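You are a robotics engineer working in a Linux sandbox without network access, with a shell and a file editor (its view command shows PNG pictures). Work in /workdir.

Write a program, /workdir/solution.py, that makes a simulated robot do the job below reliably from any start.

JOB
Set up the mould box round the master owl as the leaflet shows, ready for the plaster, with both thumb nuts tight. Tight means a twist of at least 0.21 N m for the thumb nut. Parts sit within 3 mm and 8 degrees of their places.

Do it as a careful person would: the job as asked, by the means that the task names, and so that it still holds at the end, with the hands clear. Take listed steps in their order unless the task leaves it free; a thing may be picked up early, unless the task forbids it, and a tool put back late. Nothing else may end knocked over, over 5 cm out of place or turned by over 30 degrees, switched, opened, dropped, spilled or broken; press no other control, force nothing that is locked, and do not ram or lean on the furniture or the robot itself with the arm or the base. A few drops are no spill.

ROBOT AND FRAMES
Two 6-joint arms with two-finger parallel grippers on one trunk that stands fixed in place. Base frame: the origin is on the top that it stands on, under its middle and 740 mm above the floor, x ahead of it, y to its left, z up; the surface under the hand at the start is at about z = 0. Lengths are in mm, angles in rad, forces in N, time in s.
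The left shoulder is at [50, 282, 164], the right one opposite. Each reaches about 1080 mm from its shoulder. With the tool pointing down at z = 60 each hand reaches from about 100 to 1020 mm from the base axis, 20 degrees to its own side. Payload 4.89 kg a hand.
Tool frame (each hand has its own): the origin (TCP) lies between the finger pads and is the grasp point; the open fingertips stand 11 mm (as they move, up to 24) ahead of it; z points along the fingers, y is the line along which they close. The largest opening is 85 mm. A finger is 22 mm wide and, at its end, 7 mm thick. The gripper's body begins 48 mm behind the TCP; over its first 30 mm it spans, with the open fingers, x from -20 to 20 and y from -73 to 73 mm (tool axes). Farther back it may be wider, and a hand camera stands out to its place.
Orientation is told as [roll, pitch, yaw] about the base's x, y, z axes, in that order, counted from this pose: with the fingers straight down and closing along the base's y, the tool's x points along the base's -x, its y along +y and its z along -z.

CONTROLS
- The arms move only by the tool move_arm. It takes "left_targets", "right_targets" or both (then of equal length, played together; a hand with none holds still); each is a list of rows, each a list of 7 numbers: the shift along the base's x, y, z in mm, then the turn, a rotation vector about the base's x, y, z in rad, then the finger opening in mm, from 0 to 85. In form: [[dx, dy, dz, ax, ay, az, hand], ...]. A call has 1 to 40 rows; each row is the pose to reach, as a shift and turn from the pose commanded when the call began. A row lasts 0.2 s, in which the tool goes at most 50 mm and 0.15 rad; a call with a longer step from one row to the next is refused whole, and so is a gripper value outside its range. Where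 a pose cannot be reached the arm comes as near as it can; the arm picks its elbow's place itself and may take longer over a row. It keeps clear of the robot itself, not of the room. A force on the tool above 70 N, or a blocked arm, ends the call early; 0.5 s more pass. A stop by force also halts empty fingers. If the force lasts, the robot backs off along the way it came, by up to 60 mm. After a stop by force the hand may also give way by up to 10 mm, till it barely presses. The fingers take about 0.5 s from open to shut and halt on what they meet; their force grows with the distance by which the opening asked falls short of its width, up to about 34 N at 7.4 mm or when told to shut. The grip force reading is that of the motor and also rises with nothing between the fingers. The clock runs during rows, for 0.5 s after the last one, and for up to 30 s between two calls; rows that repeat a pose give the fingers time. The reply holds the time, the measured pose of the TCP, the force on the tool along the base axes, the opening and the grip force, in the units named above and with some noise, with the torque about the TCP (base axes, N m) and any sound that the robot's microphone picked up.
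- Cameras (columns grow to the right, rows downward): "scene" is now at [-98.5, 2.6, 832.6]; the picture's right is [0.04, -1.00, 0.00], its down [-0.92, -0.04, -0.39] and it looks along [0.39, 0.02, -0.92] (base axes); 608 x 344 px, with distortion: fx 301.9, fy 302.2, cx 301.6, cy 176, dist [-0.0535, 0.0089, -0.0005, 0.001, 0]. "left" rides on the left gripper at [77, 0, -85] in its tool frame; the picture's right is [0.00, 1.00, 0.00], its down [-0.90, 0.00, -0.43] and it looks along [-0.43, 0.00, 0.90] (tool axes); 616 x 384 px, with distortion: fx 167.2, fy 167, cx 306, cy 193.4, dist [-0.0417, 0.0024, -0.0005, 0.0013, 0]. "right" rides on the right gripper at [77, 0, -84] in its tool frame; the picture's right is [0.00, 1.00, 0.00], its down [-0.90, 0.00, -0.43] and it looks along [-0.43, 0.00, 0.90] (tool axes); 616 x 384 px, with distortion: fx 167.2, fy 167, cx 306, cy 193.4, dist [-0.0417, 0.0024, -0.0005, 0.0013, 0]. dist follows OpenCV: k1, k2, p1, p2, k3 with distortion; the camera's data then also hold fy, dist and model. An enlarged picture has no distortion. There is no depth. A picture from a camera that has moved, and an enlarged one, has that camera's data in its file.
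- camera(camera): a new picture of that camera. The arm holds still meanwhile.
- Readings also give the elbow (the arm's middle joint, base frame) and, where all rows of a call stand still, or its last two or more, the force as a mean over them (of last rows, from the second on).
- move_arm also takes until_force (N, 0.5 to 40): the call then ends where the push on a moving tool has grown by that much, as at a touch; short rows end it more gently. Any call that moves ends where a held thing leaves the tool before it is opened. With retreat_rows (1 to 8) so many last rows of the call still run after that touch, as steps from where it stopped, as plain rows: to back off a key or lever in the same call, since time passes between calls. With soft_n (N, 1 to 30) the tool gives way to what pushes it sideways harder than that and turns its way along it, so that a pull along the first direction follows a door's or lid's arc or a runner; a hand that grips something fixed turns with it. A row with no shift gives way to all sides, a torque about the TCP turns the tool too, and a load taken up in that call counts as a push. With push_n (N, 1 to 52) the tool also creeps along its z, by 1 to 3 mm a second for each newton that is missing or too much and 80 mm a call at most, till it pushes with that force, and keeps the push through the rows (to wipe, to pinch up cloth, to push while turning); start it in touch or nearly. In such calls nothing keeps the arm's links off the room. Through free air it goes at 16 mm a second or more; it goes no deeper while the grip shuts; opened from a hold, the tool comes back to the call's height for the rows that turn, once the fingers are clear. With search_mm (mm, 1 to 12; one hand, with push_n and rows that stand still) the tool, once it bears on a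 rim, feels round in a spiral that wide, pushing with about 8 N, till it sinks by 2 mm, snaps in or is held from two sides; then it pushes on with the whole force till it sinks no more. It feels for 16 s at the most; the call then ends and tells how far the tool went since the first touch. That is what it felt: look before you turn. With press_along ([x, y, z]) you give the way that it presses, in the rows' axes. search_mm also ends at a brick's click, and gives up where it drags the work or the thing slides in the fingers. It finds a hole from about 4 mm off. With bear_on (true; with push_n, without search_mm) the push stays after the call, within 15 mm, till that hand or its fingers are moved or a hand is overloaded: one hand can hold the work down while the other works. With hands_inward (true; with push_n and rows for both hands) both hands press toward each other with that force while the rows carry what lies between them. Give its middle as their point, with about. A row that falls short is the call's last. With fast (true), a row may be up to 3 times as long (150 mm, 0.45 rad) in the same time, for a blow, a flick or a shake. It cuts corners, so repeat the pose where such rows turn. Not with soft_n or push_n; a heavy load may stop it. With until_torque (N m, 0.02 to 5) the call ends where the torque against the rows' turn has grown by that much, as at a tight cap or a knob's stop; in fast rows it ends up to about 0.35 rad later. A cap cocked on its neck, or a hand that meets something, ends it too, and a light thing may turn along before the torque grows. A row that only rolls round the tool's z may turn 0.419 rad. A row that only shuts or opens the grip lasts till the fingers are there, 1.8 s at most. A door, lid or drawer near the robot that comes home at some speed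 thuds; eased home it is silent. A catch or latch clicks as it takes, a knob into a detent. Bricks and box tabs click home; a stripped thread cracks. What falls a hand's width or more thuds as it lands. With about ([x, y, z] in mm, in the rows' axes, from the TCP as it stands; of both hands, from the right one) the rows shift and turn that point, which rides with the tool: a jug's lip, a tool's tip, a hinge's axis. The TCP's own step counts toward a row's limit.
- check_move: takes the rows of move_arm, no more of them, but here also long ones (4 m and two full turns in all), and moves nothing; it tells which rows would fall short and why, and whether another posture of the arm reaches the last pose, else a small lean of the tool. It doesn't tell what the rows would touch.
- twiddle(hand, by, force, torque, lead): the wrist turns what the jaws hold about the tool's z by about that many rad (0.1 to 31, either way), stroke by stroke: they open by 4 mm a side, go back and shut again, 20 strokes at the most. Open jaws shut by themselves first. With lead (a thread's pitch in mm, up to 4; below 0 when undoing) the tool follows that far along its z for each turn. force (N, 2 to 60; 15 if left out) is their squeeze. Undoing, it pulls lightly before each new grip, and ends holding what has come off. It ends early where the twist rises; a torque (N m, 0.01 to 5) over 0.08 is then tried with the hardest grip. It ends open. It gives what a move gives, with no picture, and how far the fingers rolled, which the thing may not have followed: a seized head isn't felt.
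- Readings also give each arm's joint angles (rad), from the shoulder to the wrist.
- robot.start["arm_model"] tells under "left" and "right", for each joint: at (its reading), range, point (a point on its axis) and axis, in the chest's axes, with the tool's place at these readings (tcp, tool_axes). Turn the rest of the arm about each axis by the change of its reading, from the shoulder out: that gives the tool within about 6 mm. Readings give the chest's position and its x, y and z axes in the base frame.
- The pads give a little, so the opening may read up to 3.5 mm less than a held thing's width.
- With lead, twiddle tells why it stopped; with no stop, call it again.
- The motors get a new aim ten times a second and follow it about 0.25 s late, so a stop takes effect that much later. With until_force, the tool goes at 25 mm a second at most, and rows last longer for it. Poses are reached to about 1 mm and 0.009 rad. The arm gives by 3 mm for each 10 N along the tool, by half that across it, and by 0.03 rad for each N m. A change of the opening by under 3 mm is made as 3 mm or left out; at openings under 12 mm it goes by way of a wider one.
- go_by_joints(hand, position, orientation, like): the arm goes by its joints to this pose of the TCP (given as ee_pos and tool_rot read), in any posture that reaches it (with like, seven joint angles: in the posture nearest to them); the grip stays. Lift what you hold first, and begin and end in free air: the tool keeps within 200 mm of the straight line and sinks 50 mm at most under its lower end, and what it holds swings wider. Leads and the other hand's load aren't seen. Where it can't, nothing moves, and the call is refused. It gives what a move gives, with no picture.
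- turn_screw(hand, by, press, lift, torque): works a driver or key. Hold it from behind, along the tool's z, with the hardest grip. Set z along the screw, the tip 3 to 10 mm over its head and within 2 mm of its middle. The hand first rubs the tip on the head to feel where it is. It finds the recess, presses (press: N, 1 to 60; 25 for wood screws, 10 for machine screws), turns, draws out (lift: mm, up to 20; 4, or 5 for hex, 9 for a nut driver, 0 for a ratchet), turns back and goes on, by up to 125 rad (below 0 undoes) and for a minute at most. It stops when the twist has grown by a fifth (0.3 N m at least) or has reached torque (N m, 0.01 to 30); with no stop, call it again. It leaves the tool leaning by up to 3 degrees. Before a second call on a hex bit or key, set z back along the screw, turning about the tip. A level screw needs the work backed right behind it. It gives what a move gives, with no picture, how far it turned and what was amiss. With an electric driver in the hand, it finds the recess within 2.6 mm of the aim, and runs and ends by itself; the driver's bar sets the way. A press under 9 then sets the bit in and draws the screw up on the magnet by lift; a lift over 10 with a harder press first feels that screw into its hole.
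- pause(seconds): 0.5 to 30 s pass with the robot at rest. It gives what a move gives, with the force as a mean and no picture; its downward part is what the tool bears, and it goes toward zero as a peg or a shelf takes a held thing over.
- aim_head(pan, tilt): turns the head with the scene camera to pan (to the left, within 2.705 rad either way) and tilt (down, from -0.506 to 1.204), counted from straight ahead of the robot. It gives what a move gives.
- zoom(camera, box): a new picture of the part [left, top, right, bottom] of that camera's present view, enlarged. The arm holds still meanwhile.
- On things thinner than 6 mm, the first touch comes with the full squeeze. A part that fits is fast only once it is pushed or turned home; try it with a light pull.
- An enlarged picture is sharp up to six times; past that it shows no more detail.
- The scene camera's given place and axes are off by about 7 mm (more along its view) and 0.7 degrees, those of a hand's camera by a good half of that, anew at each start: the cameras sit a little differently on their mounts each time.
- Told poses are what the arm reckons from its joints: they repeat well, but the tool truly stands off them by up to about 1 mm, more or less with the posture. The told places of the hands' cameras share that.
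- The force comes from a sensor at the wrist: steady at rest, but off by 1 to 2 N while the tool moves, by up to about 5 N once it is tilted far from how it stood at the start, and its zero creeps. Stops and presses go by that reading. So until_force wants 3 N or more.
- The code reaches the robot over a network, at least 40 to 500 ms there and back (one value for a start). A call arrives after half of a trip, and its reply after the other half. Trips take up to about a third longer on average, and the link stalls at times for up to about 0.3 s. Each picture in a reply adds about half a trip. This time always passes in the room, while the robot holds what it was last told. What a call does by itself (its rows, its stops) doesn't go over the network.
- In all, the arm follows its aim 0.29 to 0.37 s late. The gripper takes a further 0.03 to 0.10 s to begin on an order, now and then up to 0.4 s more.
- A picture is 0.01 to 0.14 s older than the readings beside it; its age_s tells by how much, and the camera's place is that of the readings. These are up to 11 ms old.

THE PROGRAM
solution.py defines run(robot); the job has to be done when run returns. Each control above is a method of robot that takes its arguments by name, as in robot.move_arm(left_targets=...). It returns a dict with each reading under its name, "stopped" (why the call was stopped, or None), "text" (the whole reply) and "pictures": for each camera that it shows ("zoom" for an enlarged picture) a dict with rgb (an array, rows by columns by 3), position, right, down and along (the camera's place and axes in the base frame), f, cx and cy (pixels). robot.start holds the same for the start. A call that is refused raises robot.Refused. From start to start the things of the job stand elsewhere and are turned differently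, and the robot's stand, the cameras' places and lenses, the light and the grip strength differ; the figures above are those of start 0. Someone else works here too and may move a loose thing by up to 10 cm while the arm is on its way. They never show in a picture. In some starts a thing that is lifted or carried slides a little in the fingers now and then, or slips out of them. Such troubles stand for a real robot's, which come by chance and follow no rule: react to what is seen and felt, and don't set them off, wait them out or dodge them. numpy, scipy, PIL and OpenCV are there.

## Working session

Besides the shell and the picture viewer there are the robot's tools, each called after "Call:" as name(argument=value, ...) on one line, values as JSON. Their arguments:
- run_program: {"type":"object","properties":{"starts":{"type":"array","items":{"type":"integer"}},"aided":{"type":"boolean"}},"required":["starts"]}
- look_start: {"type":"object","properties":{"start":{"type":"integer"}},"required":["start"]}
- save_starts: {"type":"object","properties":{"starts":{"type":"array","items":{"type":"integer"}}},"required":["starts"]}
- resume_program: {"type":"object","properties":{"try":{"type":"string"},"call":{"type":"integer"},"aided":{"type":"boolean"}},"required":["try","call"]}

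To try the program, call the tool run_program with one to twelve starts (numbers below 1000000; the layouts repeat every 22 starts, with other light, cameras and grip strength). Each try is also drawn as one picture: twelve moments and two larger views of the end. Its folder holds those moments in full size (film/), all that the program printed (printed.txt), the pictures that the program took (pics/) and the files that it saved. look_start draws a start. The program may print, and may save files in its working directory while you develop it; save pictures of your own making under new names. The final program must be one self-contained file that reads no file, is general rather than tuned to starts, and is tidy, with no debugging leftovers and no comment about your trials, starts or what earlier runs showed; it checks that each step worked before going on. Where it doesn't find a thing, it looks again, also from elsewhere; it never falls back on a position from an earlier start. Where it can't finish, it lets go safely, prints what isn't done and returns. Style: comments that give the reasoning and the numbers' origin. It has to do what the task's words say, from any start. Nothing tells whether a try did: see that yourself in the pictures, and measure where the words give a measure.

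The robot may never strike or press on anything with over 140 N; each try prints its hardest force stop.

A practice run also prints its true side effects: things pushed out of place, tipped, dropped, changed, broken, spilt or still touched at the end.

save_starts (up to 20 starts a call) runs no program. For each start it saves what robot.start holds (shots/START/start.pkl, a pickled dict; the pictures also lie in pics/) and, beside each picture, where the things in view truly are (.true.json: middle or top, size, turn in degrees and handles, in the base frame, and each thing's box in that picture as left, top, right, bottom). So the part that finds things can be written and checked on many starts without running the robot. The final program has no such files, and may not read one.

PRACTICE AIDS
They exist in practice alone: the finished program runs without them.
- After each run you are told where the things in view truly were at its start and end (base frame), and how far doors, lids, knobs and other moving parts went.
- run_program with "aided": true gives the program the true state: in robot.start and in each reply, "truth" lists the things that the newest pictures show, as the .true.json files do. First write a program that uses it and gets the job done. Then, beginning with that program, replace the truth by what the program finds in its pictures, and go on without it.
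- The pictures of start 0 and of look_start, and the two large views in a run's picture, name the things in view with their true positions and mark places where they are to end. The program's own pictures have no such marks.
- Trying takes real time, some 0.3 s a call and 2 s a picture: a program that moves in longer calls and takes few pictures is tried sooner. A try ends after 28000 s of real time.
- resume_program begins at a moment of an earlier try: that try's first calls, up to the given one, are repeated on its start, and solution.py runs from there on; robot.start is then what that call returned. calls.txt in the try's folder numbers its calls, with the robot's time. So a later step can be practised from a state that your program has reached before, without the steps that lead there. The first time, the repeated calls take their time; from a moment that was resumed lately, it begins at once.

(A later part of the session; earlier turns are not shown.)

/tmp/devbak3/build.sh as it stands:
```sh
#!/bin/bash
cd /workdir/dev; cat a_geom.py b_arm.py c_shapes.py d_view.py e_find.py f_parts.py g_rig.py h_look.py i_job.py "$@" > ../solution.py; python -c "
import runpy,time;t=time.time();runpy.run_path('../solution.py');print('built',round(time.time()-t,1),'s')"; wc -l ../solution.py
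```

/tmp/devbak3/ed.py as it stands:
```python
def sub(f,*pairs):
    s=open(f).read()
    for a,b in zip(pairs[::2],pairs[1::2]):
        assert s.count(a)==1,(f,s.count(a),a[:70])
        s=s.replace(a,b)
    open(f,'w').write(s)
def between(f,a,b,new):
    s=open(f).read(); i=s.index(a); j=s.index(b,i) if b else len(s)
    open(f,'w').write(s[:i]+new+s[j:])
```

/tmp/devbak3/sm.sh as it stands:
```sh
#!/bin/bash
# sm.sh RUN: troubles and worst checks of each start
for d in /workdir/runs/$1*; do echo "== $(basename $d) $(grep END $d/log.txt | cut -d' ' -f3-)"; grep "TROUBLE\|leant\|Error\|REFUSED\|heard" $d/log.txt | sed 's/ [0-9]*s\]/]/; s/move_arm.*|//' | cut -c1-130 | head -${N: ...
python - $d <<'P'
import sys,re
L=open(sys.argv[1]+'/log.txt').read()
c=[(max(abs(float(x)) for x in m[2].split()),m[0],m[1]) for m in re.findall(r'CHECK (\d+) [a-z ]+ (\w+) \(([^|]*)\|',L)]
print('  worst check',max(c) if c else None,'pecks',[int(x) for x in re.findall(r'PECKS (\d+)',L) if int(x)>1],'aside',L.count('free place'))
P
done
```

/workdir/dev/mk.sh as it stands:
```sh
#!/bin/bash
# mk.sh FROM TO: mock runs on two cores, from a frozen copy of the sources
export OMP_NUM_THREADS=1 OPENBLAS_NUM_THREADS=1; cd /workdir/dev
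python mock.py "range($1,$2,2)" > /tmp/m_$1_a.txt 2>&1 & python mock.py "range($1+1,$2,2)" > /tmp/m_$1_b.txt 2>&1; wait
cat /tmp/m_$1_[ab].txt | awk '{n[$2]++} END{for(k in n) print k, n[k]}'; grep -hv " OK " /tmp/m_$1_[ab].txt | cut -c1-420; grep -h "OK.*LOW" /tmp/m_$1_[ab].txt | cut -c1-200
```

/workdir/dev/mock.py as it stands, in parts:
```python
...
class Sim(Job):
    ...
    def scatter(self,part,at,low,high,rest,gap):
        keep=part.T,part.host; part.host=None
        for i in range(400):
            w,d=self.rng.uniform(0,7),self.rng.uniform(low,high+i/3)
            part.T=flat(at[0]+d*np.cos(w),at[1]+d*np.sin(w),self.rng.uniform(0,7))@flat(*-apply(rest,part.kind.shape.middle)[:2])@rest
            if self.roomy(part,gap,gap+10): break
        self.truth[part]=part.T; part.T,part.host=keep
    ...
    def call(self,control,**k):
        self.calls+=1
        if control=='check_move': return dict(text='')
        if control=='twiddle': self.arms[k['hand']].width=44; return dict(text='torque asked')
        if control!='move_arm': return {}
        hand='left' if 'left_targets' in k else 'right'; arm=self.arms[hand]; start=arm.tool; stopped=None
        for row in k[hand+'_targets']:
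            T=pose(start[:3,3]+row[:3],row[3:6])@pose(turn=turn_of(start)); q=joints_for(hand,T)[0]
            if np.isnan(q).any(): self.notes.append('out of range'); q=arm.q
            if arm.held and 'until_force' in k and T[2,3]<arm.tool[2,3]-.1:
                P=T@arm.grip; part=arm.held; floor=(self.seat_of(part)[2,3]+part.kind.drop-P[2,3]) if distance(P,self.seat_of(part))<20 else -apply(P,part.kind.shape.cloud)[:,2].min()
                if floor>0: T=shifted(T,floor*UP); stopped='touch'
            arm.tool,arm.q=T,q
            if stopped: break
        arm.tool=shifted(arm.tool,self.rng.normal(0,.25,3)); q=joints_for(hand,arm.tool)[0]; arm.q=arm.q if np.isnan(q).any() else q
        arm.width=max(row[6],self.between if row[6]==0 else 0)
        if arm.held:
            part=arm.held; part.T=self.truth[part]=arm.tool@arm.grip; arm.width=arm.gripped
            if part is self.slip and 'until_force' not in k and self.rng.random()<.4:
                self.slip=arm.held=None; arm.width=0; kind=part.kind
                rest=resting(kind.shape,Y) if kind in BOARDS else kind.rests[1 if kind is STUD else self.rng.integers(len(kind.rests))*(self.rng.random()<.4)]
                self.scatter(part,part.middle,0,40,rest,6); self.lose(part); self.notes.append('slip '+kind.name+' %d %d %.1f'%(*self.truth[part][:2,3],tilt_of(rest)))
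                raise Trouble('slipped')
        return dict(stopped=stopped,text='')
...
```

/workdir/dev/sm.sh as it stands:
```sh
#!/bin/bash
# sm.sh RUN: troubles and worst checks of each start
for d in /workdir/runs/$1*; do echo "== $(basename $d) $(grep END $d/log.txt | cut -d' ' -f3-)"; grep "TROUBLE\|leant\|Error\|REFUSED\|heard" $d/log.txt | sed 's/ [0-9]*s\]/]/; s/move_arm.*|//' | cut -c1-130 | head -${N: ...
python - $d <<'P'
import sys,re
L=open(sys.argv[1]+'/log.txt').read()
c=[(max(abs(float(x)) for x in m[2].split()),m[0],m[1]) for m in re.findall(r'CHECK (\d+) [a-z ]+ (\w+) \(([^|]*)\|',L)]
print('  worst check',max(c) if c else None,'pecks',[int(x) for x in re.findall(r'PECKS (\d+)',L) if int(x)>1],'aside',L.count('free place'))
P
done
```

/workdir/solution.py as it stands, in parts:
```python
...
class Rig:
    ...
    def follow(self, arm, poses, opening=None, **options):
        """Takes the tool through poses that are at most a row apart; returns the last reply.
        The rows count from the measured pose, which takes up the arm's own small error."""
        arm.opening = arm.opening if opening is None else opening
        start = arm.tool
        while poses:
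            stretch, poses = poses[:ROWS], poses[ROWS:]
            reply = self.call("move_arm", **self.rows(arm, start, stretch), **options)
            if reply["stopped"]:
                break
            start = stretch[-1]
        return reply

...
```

View /tmp/a.png

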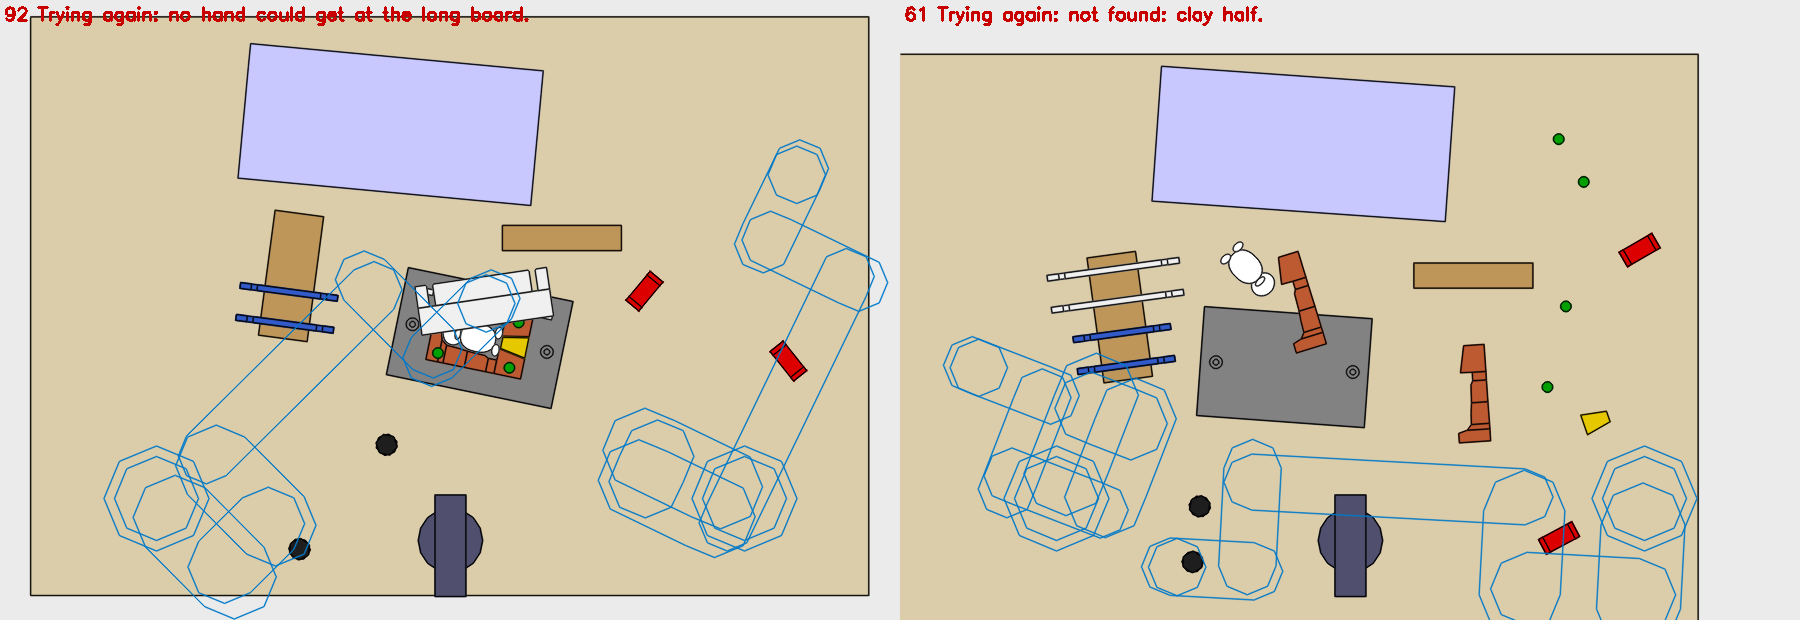

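```bash
cd /workdir/runs; for d in $(grep -l "slipped" 0*/log.txt | cut -d/ -f1); do if grep -q "y_drop\|DROP\|def drop" $d/solution.py 2>/dev/null; then continue; fi; echo "== $d"; grep -B3 -A4 "slipped" $d/log.txt | grep -v "^--" | sed "s/move_arm //; s/'until_force'/uf/; s/   */ /g; s/M \[[^]]*\]//" | grep "grip\|slipped\|look_at\|survey\|heard" | cut -c1-170 | head -7; done
```

```text
== 010_start0
[96 133s] grip 40.7 33.5 [-0.6, -0.8, 1.0]
[97 134s] TROUBLE the owl slipped out of the hand
[97 134s] look_at [ 353.27 -112.15 0. ]
[99 136s] survey 0.2s found [('owl', 360, -99)] missing []
== 015_start1
[403 765s] TROUBLE the thumb nut slipped out of the hand
[404 768s] look_at [259.32 -73.21 0. ]
[406 770s] survey 0.2s found [] missing ['thumb nut']
== 015_start2
[387 807s] grip 29.0 29.3 [-4.1, -3.4, 0.7]
[388 808s] TROUBLE the thumb nut slipped out of the hand
[388 808s] look_at [ 289.57 -154.61 0. ]
[390 813s] survey 0.1s found [] missing ['thumb nut']
[401 822s] survey 0.6s found [] missing ['thumb nut']
[401 822s] look_at [ 293.11 -413.17 0. ]
== 021_start25
[265 414s] grip 8.0 30.8 [0.0, -0.1, 0.5]
[266 416s] TROUBLE the long board slipped out of the hand
[266 416s] look_at [365.2 346.16 0. ]
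[269 418s] survey 0.0s found [] missing ['long board']
[280 424s] survey 0.8s found [('long board', 370, 348)] missing []
== 021_start7
[147 190s] grip 25.5 30.5 [-0.7, 0.6, 0.9]
[148 191s] TROUBLE the plug slipped out of the hand
[149 194s] look_at [325.79 4.12 0. ]
[152 196s] survey 0.1s found [] missing ['plug']
[165 203s] survey 0.6s found [('plug', 262, -8)] missing []
== 026_start28
[381 498s] grip 8.1 34.1 [-0.3, -0.1, 0.9]
[382 500s] TROUBLE the short board slipped out of the hand
[399 513s] survey 0.7s found [] missing ['rack', 'short board', 'short board']
[399 513s] look_at [169.64 298.39 0. ]
== 026_start33
[140 255s] grip 40.9 41.7 [-0.4, -0.2, 0.2]
[141 257s] TROUBLE the owl slipped out of the hand
[142 261s] look_at [ 545.84 -208.85 0. ]
[145 263s] survey 1.5s found [('owl', 546, -202)] missing []
== 027_start28
[578 992s] grip 29.6 33.5 [0.0, -0.4, 0.4]
[579 994s] TROUBLE the thumb nut slipped out of the hand
[580 997s] look_at [458.05 148.05 0. ]
[583 999s] survey 1.7s found [('thumb nut', 459, 149)] missing []
== 041_start44
[129 197s] TROUBLE the owl slipped out of the hand
[130 200s] look_at [ 356.73 -172.64 0. ]
[133 202s] survey 0.7s found [('owl', 363, -178)] missing []
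== 041_start46
[115 133s] grip 40.8 41.8 [0.3, 0.6, 0.0]
[116 135s] TROUBLE the owl slipped out of the hand
[117 138s] look_at [ 360.32 -250.7 0. ]
[120 140s] survey 0.7s found [('owl', 370, -254)] missing []
== 041_start50
[277 428s] grip 14.8 27.2 [-0.3, 0.2, 0.4]
[278 430s] TROUBLE the stud slipped out of the hand
[279 433s] look_at [ 84.22 -163.27 0. ]
[282 435s] survey 0.3s found [('stud', 113, -193)] missing []
== 043_start66
[318 447s] grip 8.0 43.5 [-0.1, -1.1, -0.5]
[319 448s] TROUBLE the short board slipped out of the hand
[320 452s] look_at [198.42 351.75 0. ]
[323 454s] survey 12.1s found [('short board', 199, 351)] missing []
```

```bash
cd /workdir/dev; cat > /tmp/p.py <<'E'
from ed import sub
sub('mock.py','high+i/3)','high+i)','''self.rng.random()<.4:
                self.slip=arm.held=None''','''self.rng.random()<.7:
                self.slip=arm.held=None''')
E
PYTHONPATH=.:$PYTHONPATH python /tmp/p.py; ./build.sh z_debug.py; nohup nice -n 15 ./mk.sh 200 440 > /tmp/mk200.txt 2>&1 &
```

```text
built 0.6 s
2322 ../solution.py
```

Call:
run_program(starts=[68,70,71,72,73,74], aided=true)

```text
start 68: the program ran to its end; ended at 969 s after 452 calls; force stops 0; side effects: none; picture: runs/048_start68/film.png
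truly, at the start (base frame, mm): mould base middle [312.0, -56.0, 57.0], turned -106.0 degrees; long mould board middle [300.0, 219.0, 41.0], turned -75.0 degrees; short mould board middle [211.0, 195.0, 37.0], turned -75.0 degrees; long mould board middle [344.0, 231.0, 41.0], turned -75.0 degrees; short mould board middle [255.0, 207.0, 37.0], turned -75.0 degrees; clay bed half middle [247.0, -370.0, 8.0], turned -179.0 degrees; clay bed half middle [38.0, -216.0, 8.0], turned 67.0 degrees; master owl middle [362.0, -250.0, 19.0], turned -90.0 degrees; pouring plug middle [343.0, -551.0, 13.0], turned -39.0 degrees; register stud middle [196.0, -225.0, 12.0], turned 31.0 degrees; register stud middle [281.0, -283.0, 12.0], turned 160.0 degrees; register stud middle [325.0, -424.0, 12.0], turned -20.0 degrees; register stud middle [544.0, -415.0, 12.0], turned 170.0 degrees; clamp claw middle [376.0, -372.0, 9.0], turned -149.0 degrees; clamp claw middle [395.0, -464.0, 9.0], turned -92.0 degrees; thumb nut middle [415.0, 142.0, 9.0], turned -109.0 degrees
truly, at the end (base frame, mm): mould base middle [311.0, -56.0, 57.0], turned -106.0 degrees; long mould board middle [263.0, -42.0, 49.0], turned 74.0 degrees; short mould board middle [331.0, 15.0, 53.0], turned 164.0 degrees; long mould board middle [359.0, -70.0, 49.0], turned -106.0 degrees; short mould board middle [290.0, -127.0, 53.0], turned -16.0 degrees; clay bed half middle [290.0, -50.0, 30.0], turned -106.0 degrees; clay bed half middle [333.0, -62.0, 30.0], turned -106.0 degrees; master owl middle [314.0, -44.0, 41.0], turned -105.0 degrees; pouring plug middle [297.0, -104.0, 35.0], turned -107.0 degrees; register stud middle [358.0, -13.0, 40.0], turned 120.0 degrees; register stud middle [330.0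, -113.0, 40.0], turned 168.0 degrees; register stud middle [295.0, 5.0, 40.0], turned 179.0 degrees; clamp claw middle [286.0, -141.0, 87.0], turned -106.0 degrees; clamp claw middle [336.0, 29.0, 87.0], turned 74.0 degrees; thumb nut middle [338.0, 38.0, 104.0], turned -125.0 degrees; thumb nut middle [284.0, -150.0, 104.0], turned 166.0 degrees
The mould box is set up, with both thumb nuts tight.
[452] END 969 s xxxxxxxxxxxxxxxx

start 70: the program ran to its end; ended at 963 s after 481 calls; force stops 0; side effects: none; picture: runs/048_start70/film.png
truly, at the start (base frame, mm): mould base middle [271.0, 27.0, 57.0], turned -84.0 degrees; long mould board middle [269.0, 279.0, 41.0], turned -65.0 degrees; short mould board middle [186.0, 240.0, 37.0], turned -65.0 degrees; long mould board middle [311.0, 298.0, 41.0], turned -65.0 degrees; short mould board middle [228.0, 260.0, 37.0], turned -65.0 degrees; clay bed half middle [95.0, -136.0, 8.0], turned -38.0 degrees; clay bed half middle [232.0, -296.0, 8.0], turned -99.0 degrees; master owl middle [292.0, -161.0, 19.0], turned -108.0 degrees; pouring plug middle [312.0, -304.0, 13.0], turned -91.0 degrees; register stud middle [466.0, -289.0, 12.0], turned 25.0 degrees; register stud middle [362.0, -128.0, 12.0], turned -143.0 degrees; register stud middle [212.0, -163.0, 12.0], turned -89.0 degrees; register stud middle [567.0, -252.0, 12.0], turned -155.0 degrees; clamp claw middle [231.0, -453.0, 9.0], turned -170.0 degrees; thumb nut middle [86.0, 63.0, 9.0], turned 47.0 degrees; thumb nut middle [-12.0, 237.0, 9.0], turned -18.0 degrees
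truly, at the end (base frame, mm): mould base middle [270.0, 27.0, 57.0], turned -84.0 degrees; long mould board middle [220.0, 22.0, 49.0], turned -84.0 degrees; short mould board middle [262.0, 100.0, 53.0], turned 6.0 degrees; long mould board middle [320.0, 32.0, 49.0], turned -84.0 degrees; short mould board middle [277.0, -47.0, 53.0], turned -174.0 degrees; clay bed half middle [248.0, 25.0, 30.0], turned -84.0 degrees; clay bed half middle [293.0, 29.0, 30.0], turned -84.0 degrees; master owl middle [270.0, 38.0, 41.0], turned -84.0 degrees; pouring plug middle [275.0, -23.0, 35.0], turned -84.0 degrees; register stud middle [232.0, 77.0, 40.0], turned 89.0 degrees; register stud middle [308.0, -19.0, 40.0], turned -136.0 degrees; clamp claw middle [260.0, 115.0, 87.0], turned 95.0 degrees; clamp claw middle [279.0, -61.0, 87.0], turned -84.0 degrees; thumb nut middle [280.0, -71.0, 104.0], turned -46.0 degrees; thumb nut middle [260.0, 124.0, 104.0], turned -47.0 degrees
The mould box is set up, with both thumb nuts tight.
[481] END 962 s xxxxxxxxxxxxxxxx

start 71: the program ran to its end; ended at 927 s after 454 calls; force stops 0; side effects: none; picture: runs/048_start71/film.png
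truly, at the start (base frame, mm): mould base middle [359.0, -1.0, 57.0], turned -67.0 degrees; long mould board middle [440.0, 308.0, 41.0], turned -68.0 degrees; short mould board middle [354.0, 273.0, 37.0], turned -68.0 degrees; long mould board middle [482.0, 325.0, 41.0], turned -68.0 degrees; short mould board middle [397.0, 291.0, 37.0], turned -68.0 degrees; clay bed half middle [21.0, -153.0, 8.0], turned 149.0 degrees; clay bed half middle [143.0, -19.0, 8.0], turned -99.0 degrees; master owl middle [266.0, -226.0, 19.0], turned 16.0 degrees; pouring plug middle [201.0, -350.0, 13.0], turned -139.0 degrees; register stud middle [255.0, -361.0, 12.0], turned -179.0 degrees; register stud middle [521.0, -323.0, 12.0], turned -86.0 degrees; register stud middle [349.0, -304.0, 12.0], turned 119.0 degrees; register stud middle [511.0, -248.0, 12.0], turned 36.0 degrees; clamp claw middle [-6.0, -261.0, 9.0], turned -54.0 degrees; clamp claw middle [350.0, -386.0, 9.0], turned 119.0 degrees; thumb nut middle [74.0, 53.0, 9.0], turned -111.0 degrees
truly, at the end (base frame, mm): mould base middle [358.0, -2.0, 57.0], turned -67.0 degrees; long mould board middle [312.0, -22.0, 49.0], turned -67.0 degrees; short mould board middle [330.0, 65.0, 53.0], turned 23.0 degrees; long mould board middle [404.0, 17.0, 49.0], turned -67.0 degrees; short mould board middle [386.0, -70.0, 53.0], turned -157.0 degrees; clay bed half middle [337.0, -11.0, 30.0], turned -67.0 degrees; clay bed half middle [379.0, 7.0, 30.0], turned -67.0 degrees; master owl middle [354.0, 8.0, 41.0], turned -68.0 degrees; pouring plug middle [378.0, -49.0, 35.0], turned -67.0 degrees; register stud middle [368.0, 60.0, 40.0], turned -63.0 degrees; register stud middle [408.0, -35.0, 40.0],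 turned -62.0 degrees; register stud middle [307.0, 35.0, 40.0], turned 150.0 degrees; register stud middle [347.0, -61.0, 40.0], turned -5.0 degrees; clamp claw middle [392.0, -84.0, 87.0], turned -67.0 degrees; clamp claw middle [324.0, 80.0, 87.0], turned 113.0 degrees; thumb nut middle [320.0, 88.0, 104.0], turned -150.0 degrees
The mould box is set up, with both thumb nuts tight.
[454] END 927 s xxxxxxxxxxxxxxxx

start 72: the program ran to its end; ended at 1039 s after 523 calls; force stops 0; side effects: none; picture: runs/048_start72/film.png
truly, at the start (base frame, mm): mould base middle [331.0, -37.0, 57.0], turned -96.0 degrees; long mould board middle [349.0, 227.0, 41.0], turned -76.0 degrees; short mould board middle [259.0, 205.0, 37.0], turned -76.0 degrees; long mould board middle [393.0, 237.0, 41.0], turned -76.0 degrees; short mould board middle [304.0, 216.0, 37.0], turned -76.0 degrees; clay bed half middle [192.0, -488.0, 8.0], turned -107.0 degrees; clay bed half middle [253.0, -298.0, 8.0], turned -93.0 degrees; master owl middle [170.0, -92.0, 19.0], turned 59.0 degrees; register stud middle [571.0, -429.0, 12.0], turned 39.0 degrees; register stud middle [455.0, -27.0, 12.0], turned -47.0 degrees; register stud middle [84.0, -162.0, 12.0], turned 100.0 degrees; register stud middle [468.0, -88.0, 12.0], turned -59.0 degrees; clamp claw middle [333.0, -280.0, 9.0], turned 48.0 degrees; clamp claw middle [341.0, -468.0, 9.0], turned -109.0 degrees; thumb nut middle [197.0, 143.0, 9.0], turned 11.0 degrees; thumb nut middle [458.0, 147.0, 9.0], turned -72.0 degrees
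truly, at the end (base frame, mm): mould base middle [331.0, -37.0, 57.0], turned -96.0 degrees; long mould board middle [281.0, -31.0, 49.0], turned -96.0 degrees; short mould board middle [339.0, 37.0, 53.0], turned -6.0 degrees; long mould board middle [380.0, -42.0, 49.0], turned -96.0 degrees; short mould board middle [323.0, -111.0, 53.0], turned -6.0 degrees; clay bed half middle [308.0, -35.0, 30.0], turned -96.0 degrees; clay bed half middle [353.0, -40.0, 30.0], turned -96.0 degrees; master owl middle [332.0, -26.0, 41.0], turned -98.0 degrees; pouring plug middle [325.0, -86.0, 35.0], turned -96.0 degrees; register stud middle [359.0, -90.0, 40.0], turned 37.0 degrees; register stud middle [304.0, 20.0, 40.0], turned -54.0 degrees; register stud middle [370.0, 13.0, 40.0], turned 52.0 degrees; register stud middle [292.0, -83.0, 40.0], turned -34.0 degrees; clamp claw middle [340.0, 52.0, 87.0], turned 84.0 degrees; clamp claw middle [320.0, -125.0, 87.0], turned -96.0 degrees; thumb nut middle [320.0, -134.0, 104.0], turned -31.0 degrees
The mould box is set up, with both thumb nuts tight.
[523] END 1039 s xxxxxxxxxxxxxxxx

start 73: the program ran to its end; ended at 958 s after 470 calls; force stops 0; side effects: none; picture: runs/048_start73/film.png
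truly, at the start (base frame, mm): mould base middle [151.0, 96.0, 57.0], turned 91.0 degrees; long mould board middle [413.0, 276.0, 41.0], turned -80.0 degrees; short mould board middle [322.0, 260.0, 37.0], turned -80.0 degrees; long mould board middle [458.0, 284.0, 41.0], turned -80.0 degrees; short mould board middle [367.0, 268.0, 37.0], turned -80.0 degrees; clay bed half middle [67.0, -132.0, 8.0], turned 110.0 degrees; clay bed half middle [347.0, -196.0, 8.0], turned -123.0 degrees; master owl middle [434.0, 30.0, 19.0], turned 133.0 degrees; pouring plug middle [326.0, 3.0, 13.0], turned 146.0 degrees; register stud middle [455.0, -66.0, 12.0], turned 123.0 degrees; register stud middle [386.0, -43.0, 12.0], turned -89.0 degrees; clamp claw middle [89.0, -279.0, 9.0], turned -148.0 degrees; clamp claw middle [505.0, -372.0, 9.0], turned -100.0 degrees; board rack middle [390.0, 272.0, 9.0], turned -80.0 degrees; mould leaflet middle [610.0, 86.0, 133.0], turned -88.0 degrees; stud block middle [442.0, -195.0, 8.0], turned -90.0 degrees
truly, at the end (base frame, mm): mould base middle [151.0, 96.0, 57.0], turned 90.0 degrees; long mould board middle [201.0, 96.0, 49.0], turned -90.0 degrees; short mould board middle [151.0, 22.0, 53.0], turned 0.0 degrees; long mould board middle [101.0, 96.0, 49.0], turned 90.0 degrees; short mould board middle [151.0, 170.0, 53.0], turned 0.0 degrees; clay bed half middle [173.0, 96.0, 30.0], turned 90.0 degrees; clay bed half middle [128.0, 96.0, 30.0], turned 90.0 degrees; master owl middle [151.0, 85.0, 41.0], turned 88.0 degrees; pouring plug middle [150.0, 147.0, 35.0], turned 90.0 degrees; register stud middle [118.0, 42.0, 40.0], turned 144.0 degrees; register stud middle [184.0, 146.0, 40.0], turned 153.0 degrees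; register stud middle [184.0, 42.0, 40.0], turned -51.0 degrees; clamp claw middle [150.0, 7.0, 87.0], turned -89.0 degrees; clamp claw middle [151.0, 185.0, 87.0], turned 91.0 degrees; thumb nut middle [150.0, 194.0, 104.0], turned -81.0 degrees; thumb nut middle [151.0, -2.0, 104.0], turned -83.0 degrees
The mould box is set up, with both thumb nuts tight.
[470] END 958 s xxxxxxxxxxxxxxxx

start 74: the program ran to its end; ended at 1155 s after 619 calls; force stops 0; side effects: none; picture: runs/048_start74/film.png
truly, at the start (base frame, mm): mould base middle [306.0, -55.0, 57.0], turned -90.0 degrees; long mould board middle [389.0, 222.0, 41.0], turned -91.0 degrees; short mould board middle [297.0, 224.0, 37.0], turned -91.0 degrees; long mould board middle [435.0, 221.0, 41.0], turned -91.0 degrees; short mould board middle [343.0, 223.0, 37.0], turned -91.0 degrees; clay bed half middle [275.0, -285.0, 8.0], turned -99.0 degrees; clay bed half middle [75.0, -187.0, 8.0], turned 160.0 degrees; master owl middle [347.0, -422.0, 19.0], turned -176.0 degrees; register stud middle [212.0, -390.0, 12.0], turned 4.0 degrees; register stud middle [430.0, -134.0, 12.0], turned -157.0 degrees; register stud middle [416.0, -3.0, 12.0], turned -93.0 degrees; register stud middle [614.0, -251.0, 12.0], turned -12.0 degrees; clamp claw middle [142.0, -3.0, 9.0], turned -135.0 degrees; clamp claw middle [177.0, -302.0, 9.0], turned 171.0 degrees; thumb nut middle [98.0, 64.0, 9.0], turned 102.0 degrees; thumb nut middle [92.0, 195.0, 9.0], turned 137.0 degrees
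truly, at the end (base frame, mm): mould base middle [306.0, -55.0, 57.0], turned -90.0 degrees; long mould board middle [256.0, -55.0, 49.0], turned -90.0 degrees; short mould board middle [306.0, 20.0, 53.0], turned 0.0 degrees; long mould board middle [356.0, -54.0, 49.0], turned -90.0 degrees; short mould board middle [306.0, -129.0, 53.0], turned -179.0 degrees; clay bed half middle [283.0, -55.0, 30.0], turned -90.0 degrees; clay bed half middle [329.0, -55.0, 30.0], turned -90.0 degrees; master owl middle [307.0, -44.0, 41.0], turned -86.0 degrees; pouring plug middle [306.0, -105.0, 35.0], turned -90.0 degrees; register stud middle [273.0, -1.0, 40.0], turned -68.0 degrees; register stud middle [339.0, -1.0, 40.0], turned -121.0 degrees; register stud middle [339.0, -105.0, 40.0], turned -23.0 degrees; clamp claw middle [307.0, -144.0, 87.0], turned -90.0 degrees; clamp claw middle [307.0, 34.0, 87.0], turned 90.0 degrees; thumb nut middle [306.0, -153.0, 104.0], turned 97.0 degrees; thumb nut middle [306.0, 43.0, 104.0], turned 99.0 degrees
The mould box is set up, with both thumb nuts tight.
[619] END 1155 s xxxxxxxxxxxxxxxx
```

```bash
cd /workdir/dev; ./sm.sh 048 | head -80; echo; cat /tmp/mk200.txt | tail -5; wc -l /tmp/m_200_[ab].txt; grep -hv " OK " /tmp/m_200_[ab].txt | cut -c1-220 | head -40; ps aux | grep mock | head
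```

```text
== 048_start68 END 969 s xxxxxxxxxxxxxxxx
[410] TROUBLE the base was not seen where it had been
  worst check (1.06, '3', 'True') pecks [2] aside 0
== 048_start70 END 962 s xxxxxxxxxxxxxxxx
[96] TROUBLE the fingers closed to 0.0 mm on the clay half
  worst check (1.12, '4', 'True') pecks [2, 2, 2] aside 2
== 048_start71 END 927 s xxxxxxxxxxxxxxxx
  worst check (1.37, '2', 'True') pecks [2, 2, 2] aside 1
== 048_start72 END 1039 s xxxxxxxxxxxxxxxx
[146]       heard: thud / stopped in row 5 (right hand): the held thing left the tool
[146] TROUBLE the clay half slipped out of the hand
[156] TROUBLE the hand did not get down to the clay half
  worst check (1.06, '4', 'True') pecks [2, 2] aside 2
== 048_start73 END 958 s xxxxxxxxxxxxxxxx
  worst check (1.01, '5', 'True') pecks [] aside 2
== 048_start74 END 1155 s xxxxxxxxxxxxxxxx
[349] TROUBLE the long board does not go in
[391] TROUBLE the long board does not go in
[415] TROUBLE the long board slipped out of the hand
  worst check (1.03, '4', 'True') pecks [16, 16, 7, 2] aside 4

  20 /tmp/m_200_a.txt
  45 /tmp/m_200_b.txt
  65 total
204 FAIL 940s 204 calls  [(11, [208.0, 392.0, 6.0])] !no hand could get at the short board. x14 | !Stopped: the short board could not be seated.
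agent    16188  0.0  0.0   4320  2660 ?        S    15:26   0:00 grep mock
```

```bash
cd /workdir/dev; cat lg.sh; ls ../runs/ | tail -8; W=200 ./lg.sh 048_start74 300 470 | head -150
```

```text
#!/bin/bash
# lg.sh RUN [from call] [to call]: the log, shortened
cat /workdir/runs/$1*/log.txt | awk -v a=${2:-0} -v b=${3:-99999} '{ if (match($1,/^\[[0-9]+$/)) n=substr($1,2)+0; if (n>=a && n<=b) print }' | sed "s/move_arm //; s/stopped in //; s/'until_force'/uf/; s/, 'press_along': \[0, 0, -1\]//; s/the \(left\|right\) tool went since the first touch/went/; s/ (\(left\|right\) hand)//; s/   */ /g" | cut -c1-${W:-200}
044_start69
044_start70
048_start68
048_start70
048_start71
048_start72
048_start73
048_start74
[301 377s] base (-0.01 -0.22 -0.13 | 0 0 0) z -0.03 e 0.84
[302 377s] CHECK 8 long board True (-0.42 -0.34 0.17 | -2 4 1) e 0.96
[302 377s] plan 0.4s 9 long board [389. 222. 6.] ('left', 'lean', 0.0, 'open', 24, 'park', [-0.2, 1.6], 'seat', 'down', array([-0., 0., -1.]))
[305 381s] sight long board (-0.34 0.70 0.07 | -1 -0 -1)[-0. 0. -1.] q 1.00
[305 381s] plan 0.4s 9 long board [389. 223. 6.] ('left', 'lean', 0.0, 'open', 24, 'park', [-0.2, 1.6], 'seat', 'down', array([-0., 0., -1.]))
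[308 386s] {uf: 5} z 78.90 F [-0.1, -1.2, 0.7] M [0.16, -0.02, 0.01] w 24.0 | 
[309 388s] grip 8.1 31.0 [0.1, -0.5, 1.1]
[313 393s] base (-0.16 -0.28 -0.16 | -2 -0 0) z -0.19 e 0.89
[314 393s] held (0.09 0.11 0.04 | -0 -1 -2) e 0.96 w 8.1 off seat (0.14 0.45 50.60 | 3 -1 0)
[316 395s] base (-0.09 0.12 0.21 | -0 0 -1) z 0.02 e 0.90
[317 395s] held (0.46 -0.17 -1.24 | -1 -35 0) e 0.89 w 8.1 off seat (2.22 0.10 31.78 | 2 -37 0)
[318 396s] lined up (0.17 0.10 27.23 | 2 0 0)
[319 399s] {uf: 5} z 90.80 F [-0.5, -1.2, 1.0] M [0.26, -0.04, 0.0] w 8.1 | row 12: TOUCH
[321 402s] {uf: 5} z 90.80 F [0.3, -0.9, -0.5] M [0.02, -0.05, 0.04] w 8.1 | row 4: TOUCH
[323 404s] {uf: 5} z 90.60 F [0.0, -1.7, -0.1] M [0.01, -0.02, -0.03] w 8.1 | row 4: TOUCH
[325 407s] {uf: 5} z 91.00 F [-0.1, -0.7, 1.0] M [0.19, -0.05, -0.03] w 8.1 | row 4: TOUCH
[327 410s] {uf: 5} z 89.50 F [0.1, -1.1, 0.2] M [0.09, 0.01, -0.02] w 8.1 | row 5: TOUCH
[329 412s] {uf: 5} z 91.10 F [0.1, -1.1, -0.8] M [0.14, 0.01, -0.02] w 8.1 | row 3: TOUCH
[331 414s] {uf: 5} z 90.80 F [-0.2, -1.2, -0.2] M [0.11, -0.04, 0.01] w 8.1 | row 5: TOUCH
[333 417s] {uf: 5} z 89.70 F [-0.7, 0.5, 0.8] M [-0.03, -0.08, 0.01] w 8.1 | row 4: TOUCH
[335 419s] {uf: 5} z 90.80 F [0.0, -1.2, 0.6] M [0.18, 0.01, 0.0] w 8.1 | row 3: TOUCH
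[337 422s] {uf: 5} z 88.70 F [0.6, -0.7, 0.3] M [0.04, 0.04, 0.02] w 8.1 | row 5: TOUCH
[339 424s] {uf: 5} z 89.90 F [-1.2, -0.8, -1.3] M [0.07, -0.04, 0.01] w 8.1 | row 3: TOUCH
[341 427s] {uf: 5} z 90.70 F [0.2, -0.9, 1.9] M [0.24, -0.02, -0.02] w 8.1 | row 4: TOUCH
[343 429s] {uf: 5} z 90.10 F [0.0, 2.0, -1.2] M [0.31, -0.07, 0.01] w 8.1 | row 4: TOUCH
[345 432s] {uf: 5} z 91.60 F [0.1, -0.8, 0.0] M [0.15, 0.06, -0.05] w 8.1 | row 3: TOUCH
[347 434s] {uf: 5} z 90.60 F [-0.3, -1.1, 0.4] M [0.07, 0.03, -0.03] w 8.1 | row 4: TOUCH
[349 437s] {uf: 5} z 90.30 F [-0.1, 2.2, 0.1] M [0.17, 0.0, -0.02] w 8.1 | row 4: TOUCH
[349 437s] TROUBLE the long board does not go in
[349 437s] PECKS 16
[350 440s] {uf: 15} z 139.80 F [-0.6, -0.3, -1.1] M [0.03, -0.09, -0.02] w 8.1 | 
[355 448s] base (0.29 0.19 -0.09 | 0 2 -0) z -0.07 e 0.88
[356 448s] held (-2.25 -0.11 2.12 | 1 7 -1) e 0.88 w 8.1 off seat (2.40 -0.25 47.53 | 2 10 -0)
[358 449s] base (0.06 0.11 0.31 | -0 0 -0) z 0.23 e 0.85
[359 449s] held (0.06 -0.05 1.28 | 0 -7 -0) e 0.99 w 8.1 off seat (0.11 0.60 29.86 | 1 -6 0)
[360 451s] lined up (-0.59 -0.50 27.45 | 1 2 0)
[361 454s] {uf: 5} z 97.60 F [0.0, -0.4, -0.2] M [-0.03, 0.0, 0.0] w 8.1 | row 10: TOUCH
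[363 456s] {uf: 5} z 97.80 F [-0.4, -0.1, 1.1] M [-0.15, -0.04, -0.02] w 8.1 | row 4: TOUCH
[365 459s] {uf: 5} z 96.10 F [0.0, -1.2, -0.6] M [0.07, 0.04, -0.01] w 8.1 | row 5: TOUCH
[367 462s] {uf: 5} z 95.30 F [0.4, 2.7, 0.0] M [0.28, 0.06, -0.01] w 8.1 | row 4: TOUCH
[369 464s] {uf: 5} z 93.40 F [-0.1, -0.9, -0.7] M [0.12, -0.03, 0.0] w 8.1 | row 5: TOUCH
[371 467s] {uf: 5} z 93.70 F [-0.1, -0.9, 0.3] M [-0.01, -0.04, 0.0] w 8.1 | row 4: TOUCH
[373 469s] {uf: 5} z 94.20 F [-1.3, 0.4, 0.4] M [0.1, -0.04, 0.12] w 8.1 | row 3: TOUCH
[375 472s] {uf: 5} z 94.40 F [-0.3, -4.5, -1.1] M [-0.22, -0.13, -0.03] w 8.1 | row 4: TOUCH
[377 474s] {uf: 5} z 94.40 F [0.3, -0.4, -0.4] M [0.08, 0.02, 0.01] w 8.1 | row 4: TOUCH
[379 477s] {uf: 5} z 93.60 F [-0.6, -1.4, 0.8] M [0.14, -0.08, 0.02] w 8.1 | row 5: TOUCH
[381 479s] {uf: 5} z 93.30 F [0.0, -1.9, 0.7] M [0.21, 0.02, 0.0] w 8.1 | row 4: TOUCH
[383 482s] {uf: 5} z 94.50 F [0.0, 1.3, -1.3] M [0.38, -0.07, 0.02] w 8.1 | row 3: TOUCH
[385 484s] {uf: 5} z 94.90 F [0.2, -3.8, -1.0] M [-0.18, 0.03, -0.01] w 8.1 | row 4: TOUCH
[387 487s] {uf: 5} z 94.30 F [-0.3, -0.3, 0.5] M [0.1, -0.11, -0.04] w 8.1 | row 4: TOUCH
[389 489s] {uf: 5} z 93.60 F [-1.2, 0.5, 0.0] M [0.03, -0.08, 0.01] w 8.1 | row 4: TOUCH
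[391 491s] {uf: 5} z 94.90 F [-0.6, -4.2, -1.1] M [-0.22, -0.12, -0.01] w 8.1 | row 3: TOUCH
[391 491s] TROUBLE the long board does not go in
[391 491s] PECKS 16
[392 494s] {uf: 15} z 145.70 F [0.3, -0.8, -0.7] M [0.09, 0.03, -0.01] w 8.1 | 
[392 494s] free place 1.2s [ 160.54 -159.42 0. ]
[399 505s] held (2.32 0.96 1.49 | 1 -2 1) e 0.90 w 8.1 off seat (105.09 -94.42 54.22 | 7 -10 525)
[400 510s] {uf: 3} z 90.70 F [-0.2, -0.3, -0.3] M [0.01, -0.04, -0.01] w 8.1 | 
[401 512s] {uf: 3} z 80.00 F [-0.6, -1.5, 0.3] M [0.19, -0.08, -0.02] w 8.1 | row 6: TOUCH
[401 512s] let go at (105.31 -95.52 -10.78 | 1 1 525)
[407 522s] plan 0.5s 9 long board [ 161. -159. 0.] ('right', 'lean', 0.0, 'open', 24, 'park', [-0.2, 1.6], 'seat', 'down', array([-0., -0., -1.]))
[410 527s] sight long board (1.24 -0.75 0.06 | 2 0 -4)[ 0. -0. -1.] q 0.94
[410 527s] plan 0.6s 9 long board [ 161. -161. 0.] ('right', 'lean', 0.0, 'open', 24, 'park', [-0.2, 1.6], 'seat', 'down', array([ 0., -0., -1.]))
[413 533s] {uf: 5} z 72.50 F [0.1, 0.2, -0.7] M [-0.01, 0.0, 0.0] w 24.3 | 
[414 534s] grip 8.1 30.5 [0.0, 0.1, -0.7]
[415 536s] {} z 142.10 F [0.2, -0.2, -1.1] M [0.02, 0.05, -0.03] w 0.0 | row 5: the held thing left the tool
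[415 536s] TROUBLE the long board slipped out of the hand
[416 539s] {uf: 15} z 192.10 F [0.5, -0.1, -1.2] M [0.02, 0.08, -0.02] w 0.0 | 
[416 539s] look_at [ 159.83 -161.25 0. ]
[419 541s] fallen 3.1s (array([ 154.16, -173.42, 34.68]), array([ 0.14, 0.27, -0.95])) q 0.67
[419 541s] survey 3.2s found [('long board', 143, -174)] missing []
[419 541s] plan 0.4s 9 long board [ 143. -174. 1.] ('right', 'lean', 0.31, 'open', 24, 'park', [-0.2, 1.6], 'seat', 'down', array([ 0.14, 0.27, -0.95]))
[422 546s] sight long board LOST q 0.78
[422 546s] look_at [ 143.45 -173.8 0. ]
[425 553s] fallen 2.2s (array([ 148.08, -175.71, 29.11]), array([-0.07, 0.37, -0.93])) q 0.70
[425 553s] survey 2.3s found [('long board', 138, -184)] missing []
[425 553s] plan 0.4s 9 long board [ 138. -184. -3.] ('right', 'lean', 0.39, 'open', 24, 'park', [-0.2, 1.6], 'seat', 'down', array([-0.07, 0.37, -0.93]))
[428 559s] sight long board (-1.37 1.02 -0.01 | 10 0 -2)[-0.07 0.36 -0.93] q 0.64
[428 559s] plan 0.4s 9 long board [ 138. -183. -4.] ('right', 'lean', 0.38, 'open', 24, 'park', [-0.2, 1.6], 'seat', 'down', array([-0.07, 0.36, -0.93]))
[431 567s] {uf: 5} z 64.10 F [0.4, 0.5, -0.2] M [-0.05, 0.1, -0.02] w 24.3 | 
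[432 568s] grip 8.1 31.2 [0.4, 0.3, -1.0]
[436 573s] base (1.05 -0.96 -0.38 | -0 -1 -3) z -0.15 e 0.80
[437 573s] held (0.23 0.03 -0.46 | -4 -54 5) e 0.85 w 8.1 off seat (-3.73 0.63 50.20 | -4 56 -3)
[439 576s] base (-0.19 -0.36 0.15 | -0 0 1) z 0.00 e 0.85
[440 576s] held (0.09 0.26 -0.69 | 0 14 -1) e 0.92 w 8.1 off seat (0.61 -0.14 31.95 | -4 -12 -4)
[441 578s] lined up (0.06 0.52 26.34 | 5 -3 6)
[442 581s] {uf: 5} z 85.10 F [0.9, -0.2, 0.0] M [0.03, 0.01, -0.01] w 8.1 | row 13: TOUCH
[442 581s] PECKS 1
[442 581s] let go at (-0.06 -0.26 -0.86 | -2 -1 -4)
[445 584s] base (0.13 0.06 -0.04 | 0 -1 0) z -0.03 e 0.87
[446 584s] CHECK 9 long board True (-0.58 -0.31 -0.21 | -2 8 0) e 0.89
[446 584s] plan 0.2s 10 short board [343. 223. 6.] ('right', 'lean', 0.0, 'open', 24, 'park', [-0.2, 1.6], 'seat', 'down', array([-0., 0., -1.]))
[449 588s] sight short board (0.75 -0.09 0.00 | 2 1 -4)[ 0. -0. -1.] q 1.00
[449 588s] plan 0.2s 10 short board [343. 223. 6.] ('right', 'lean', 0.0, 'open', 24, 'park', [-0.2, 1.6], 'seat', 'down', array([ 0., -0., -1.]))
[452 593s] {uf: 5} z 70.50 F [0.3, -0.2, -0.5] M [0.06, 0.04, 0.02] w 24.0 | 
[453 594s] grip 8.1 30.6 [0.2, 0.0, -0.4]
[457 601s] base (0.01 0.03 -0.25 | 0 0 -1) z -0.28 e 0.88
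[458 601s] held (0.76 -0.21 0.12 | 1 -3 1) e 1.00 w 8.1 off seat (0.28 0.47 87.39 | 3 6 4)
[460 602s] base (0.15 0.04 0.37 | 0 -0 0) z 0.09 e 0.88
[461 602s] held (-0.05 -0.19 0.00 | -0 2 0) e 0.99 w 8.1 off seat (0.62 0.31 68.54 | 3 -5 3)
[462 604s] lined up (-0.26 -0.75 65.17 | -6 4 -6)
[463 609s] {uf: 5} z 98.80 F [0.3, 0.0, -0.2] M [0.03, 0.07, -0.03] w 8.1 | 
[464 611s] {uf: 5} z 91.90 F [0.3, -0.4, -1.4] M [0.02, 0.08, 0.0] w 8.1 | row 6: TOUCH
[466 613s] {uf: 5} z 93.00 F [-0.4, -0.5, -2.0] M [0.07, -0.05, -0.01] w 8.1 | row 3: TOUCH
[468 616s] {uf: 5} z 90.20 F [0.6, -0.4, -1.9] M [0.09, 0.06, -0.01] w 8.1 | row 5: TOUCH
[470 618s] {uf: 5} z 93.10 F [-0.3, -0.9, -1.8] M [0.02, 0.07, 0.01] w 8.1 | row 3: TOUCH
```

```bash
cd /workdir/dev; wc -l [a-i]_*.py; cat mk.sh; cat /tmp/m_200_a.txt | cut -c1-150
```

```text
   142 a_geom.py
   174 b_arm.py
   201 c_shapes.py
   162 d_view.py
   128 e_find.py
   133 f_parts.py
   355 g_rig.py
   354 h_look.py
   538 i_job.py
  2187 total
#!/bin/bash
# mk.sh FROM TO: mock runs on two cores, from a frozen copy of the sources
export OMP_NUM_THREADS=1 OPENBLAS_NUM_THREADS=1; cd /workdir/dev
python mock.py "range($1,$2,2)" > /tmp/m_$1_a.txt 2>&1 & python mock.py "range($1+1,$2,2)" > /tmp/m_$1_b.txt 2>&1; wait
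cat /tmp/m_$1_[ab].txt | awk '{n[$2]++} END{for(k in n) print k, n[k]}'; grep -hv " OK " /tmp/m_$1_[ab].txt | cut -c1-420; grep -h "OK.*LOW" /tmp/m_$1_[ab].txt | cut -c1-200
200 OK   31s 293 calls  [] slip clay half 83 -89 0.0 | !slipped. | aside
202 OK   61s 327 calls  [] aside | moved stud | aside | slip thumb nut 327 -166 0.0 | !slipped.
204 FAIL 940s 204 calls  [(11, [208.0, 392.0, 6.0])] !no hand could get at the short board. x14 | !Stopped: the short board could not be seated.
206 OK   29s 323 calls  [] aside | moved stud | !the fingers closed to 0.0 mm on the stud. | aside
208 OK   56s 395 calls  [] slip clay half 152 -278 3.1 | !slipped. | aside x3 | moved claw | aside
210 OK   28s 307 calls  [] aside | moved claw
212 OK   36s 364 calls  [] aside | slip stud 226 -12 1.6 | !slipped. | aside x3
214 OK   28s 299 calls  [] slip long board 503 140 1.6 | !slipped.
216 OK   32s 344 calls  [] aside | slip stud 559 -289 1.6 | !slipped. | aside x2 | out of range x2
218 OK   26s 325 calls  [] aside
220 OK   33s 328 calls  [] aside | slip long board 333 303 1.6 | !slipped.
222 OK   28s 294 calls  [] slip claw 59 -275 0.0 | !slipped. | moved thumb nut
224 OK   20s 343 calls  [] slip short board 289 -264 1.6 | !slipped. | aside
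226 OK   37s 339 calls  [] aside | moved claw | slip thumb nut 226 353 1.6 | !slipped. | aside x2
228 OK   19s 297 calls  [] aside
230 OK   29s 350 calls  [] aside | moved claw | !the fingers closed to 0.0 mm on the claw. | slip claw 206 -435 1.6 | !slipped. | aside x2
232 OK   37s 374 calls  [] aside | slip stud 348 77 1.6 | !slipped. | aside x2 | moved stud | !the fingers closed to 0.0 mm on the stud. | aside
234 OK   23s 341 calls  [] aside | slip stud 429 -49 1.6 | !slipped. | aside x2 | moved thumb nut
236 OK   21s 319 calls  [] moved owl | !the fingers closed to 0.0 mm on the owl. | aside
238 OK   44s 342 calls  [] aside x3 | slip thumb nut 353 404 0.0 | !slipped. | !no free way was found.
```

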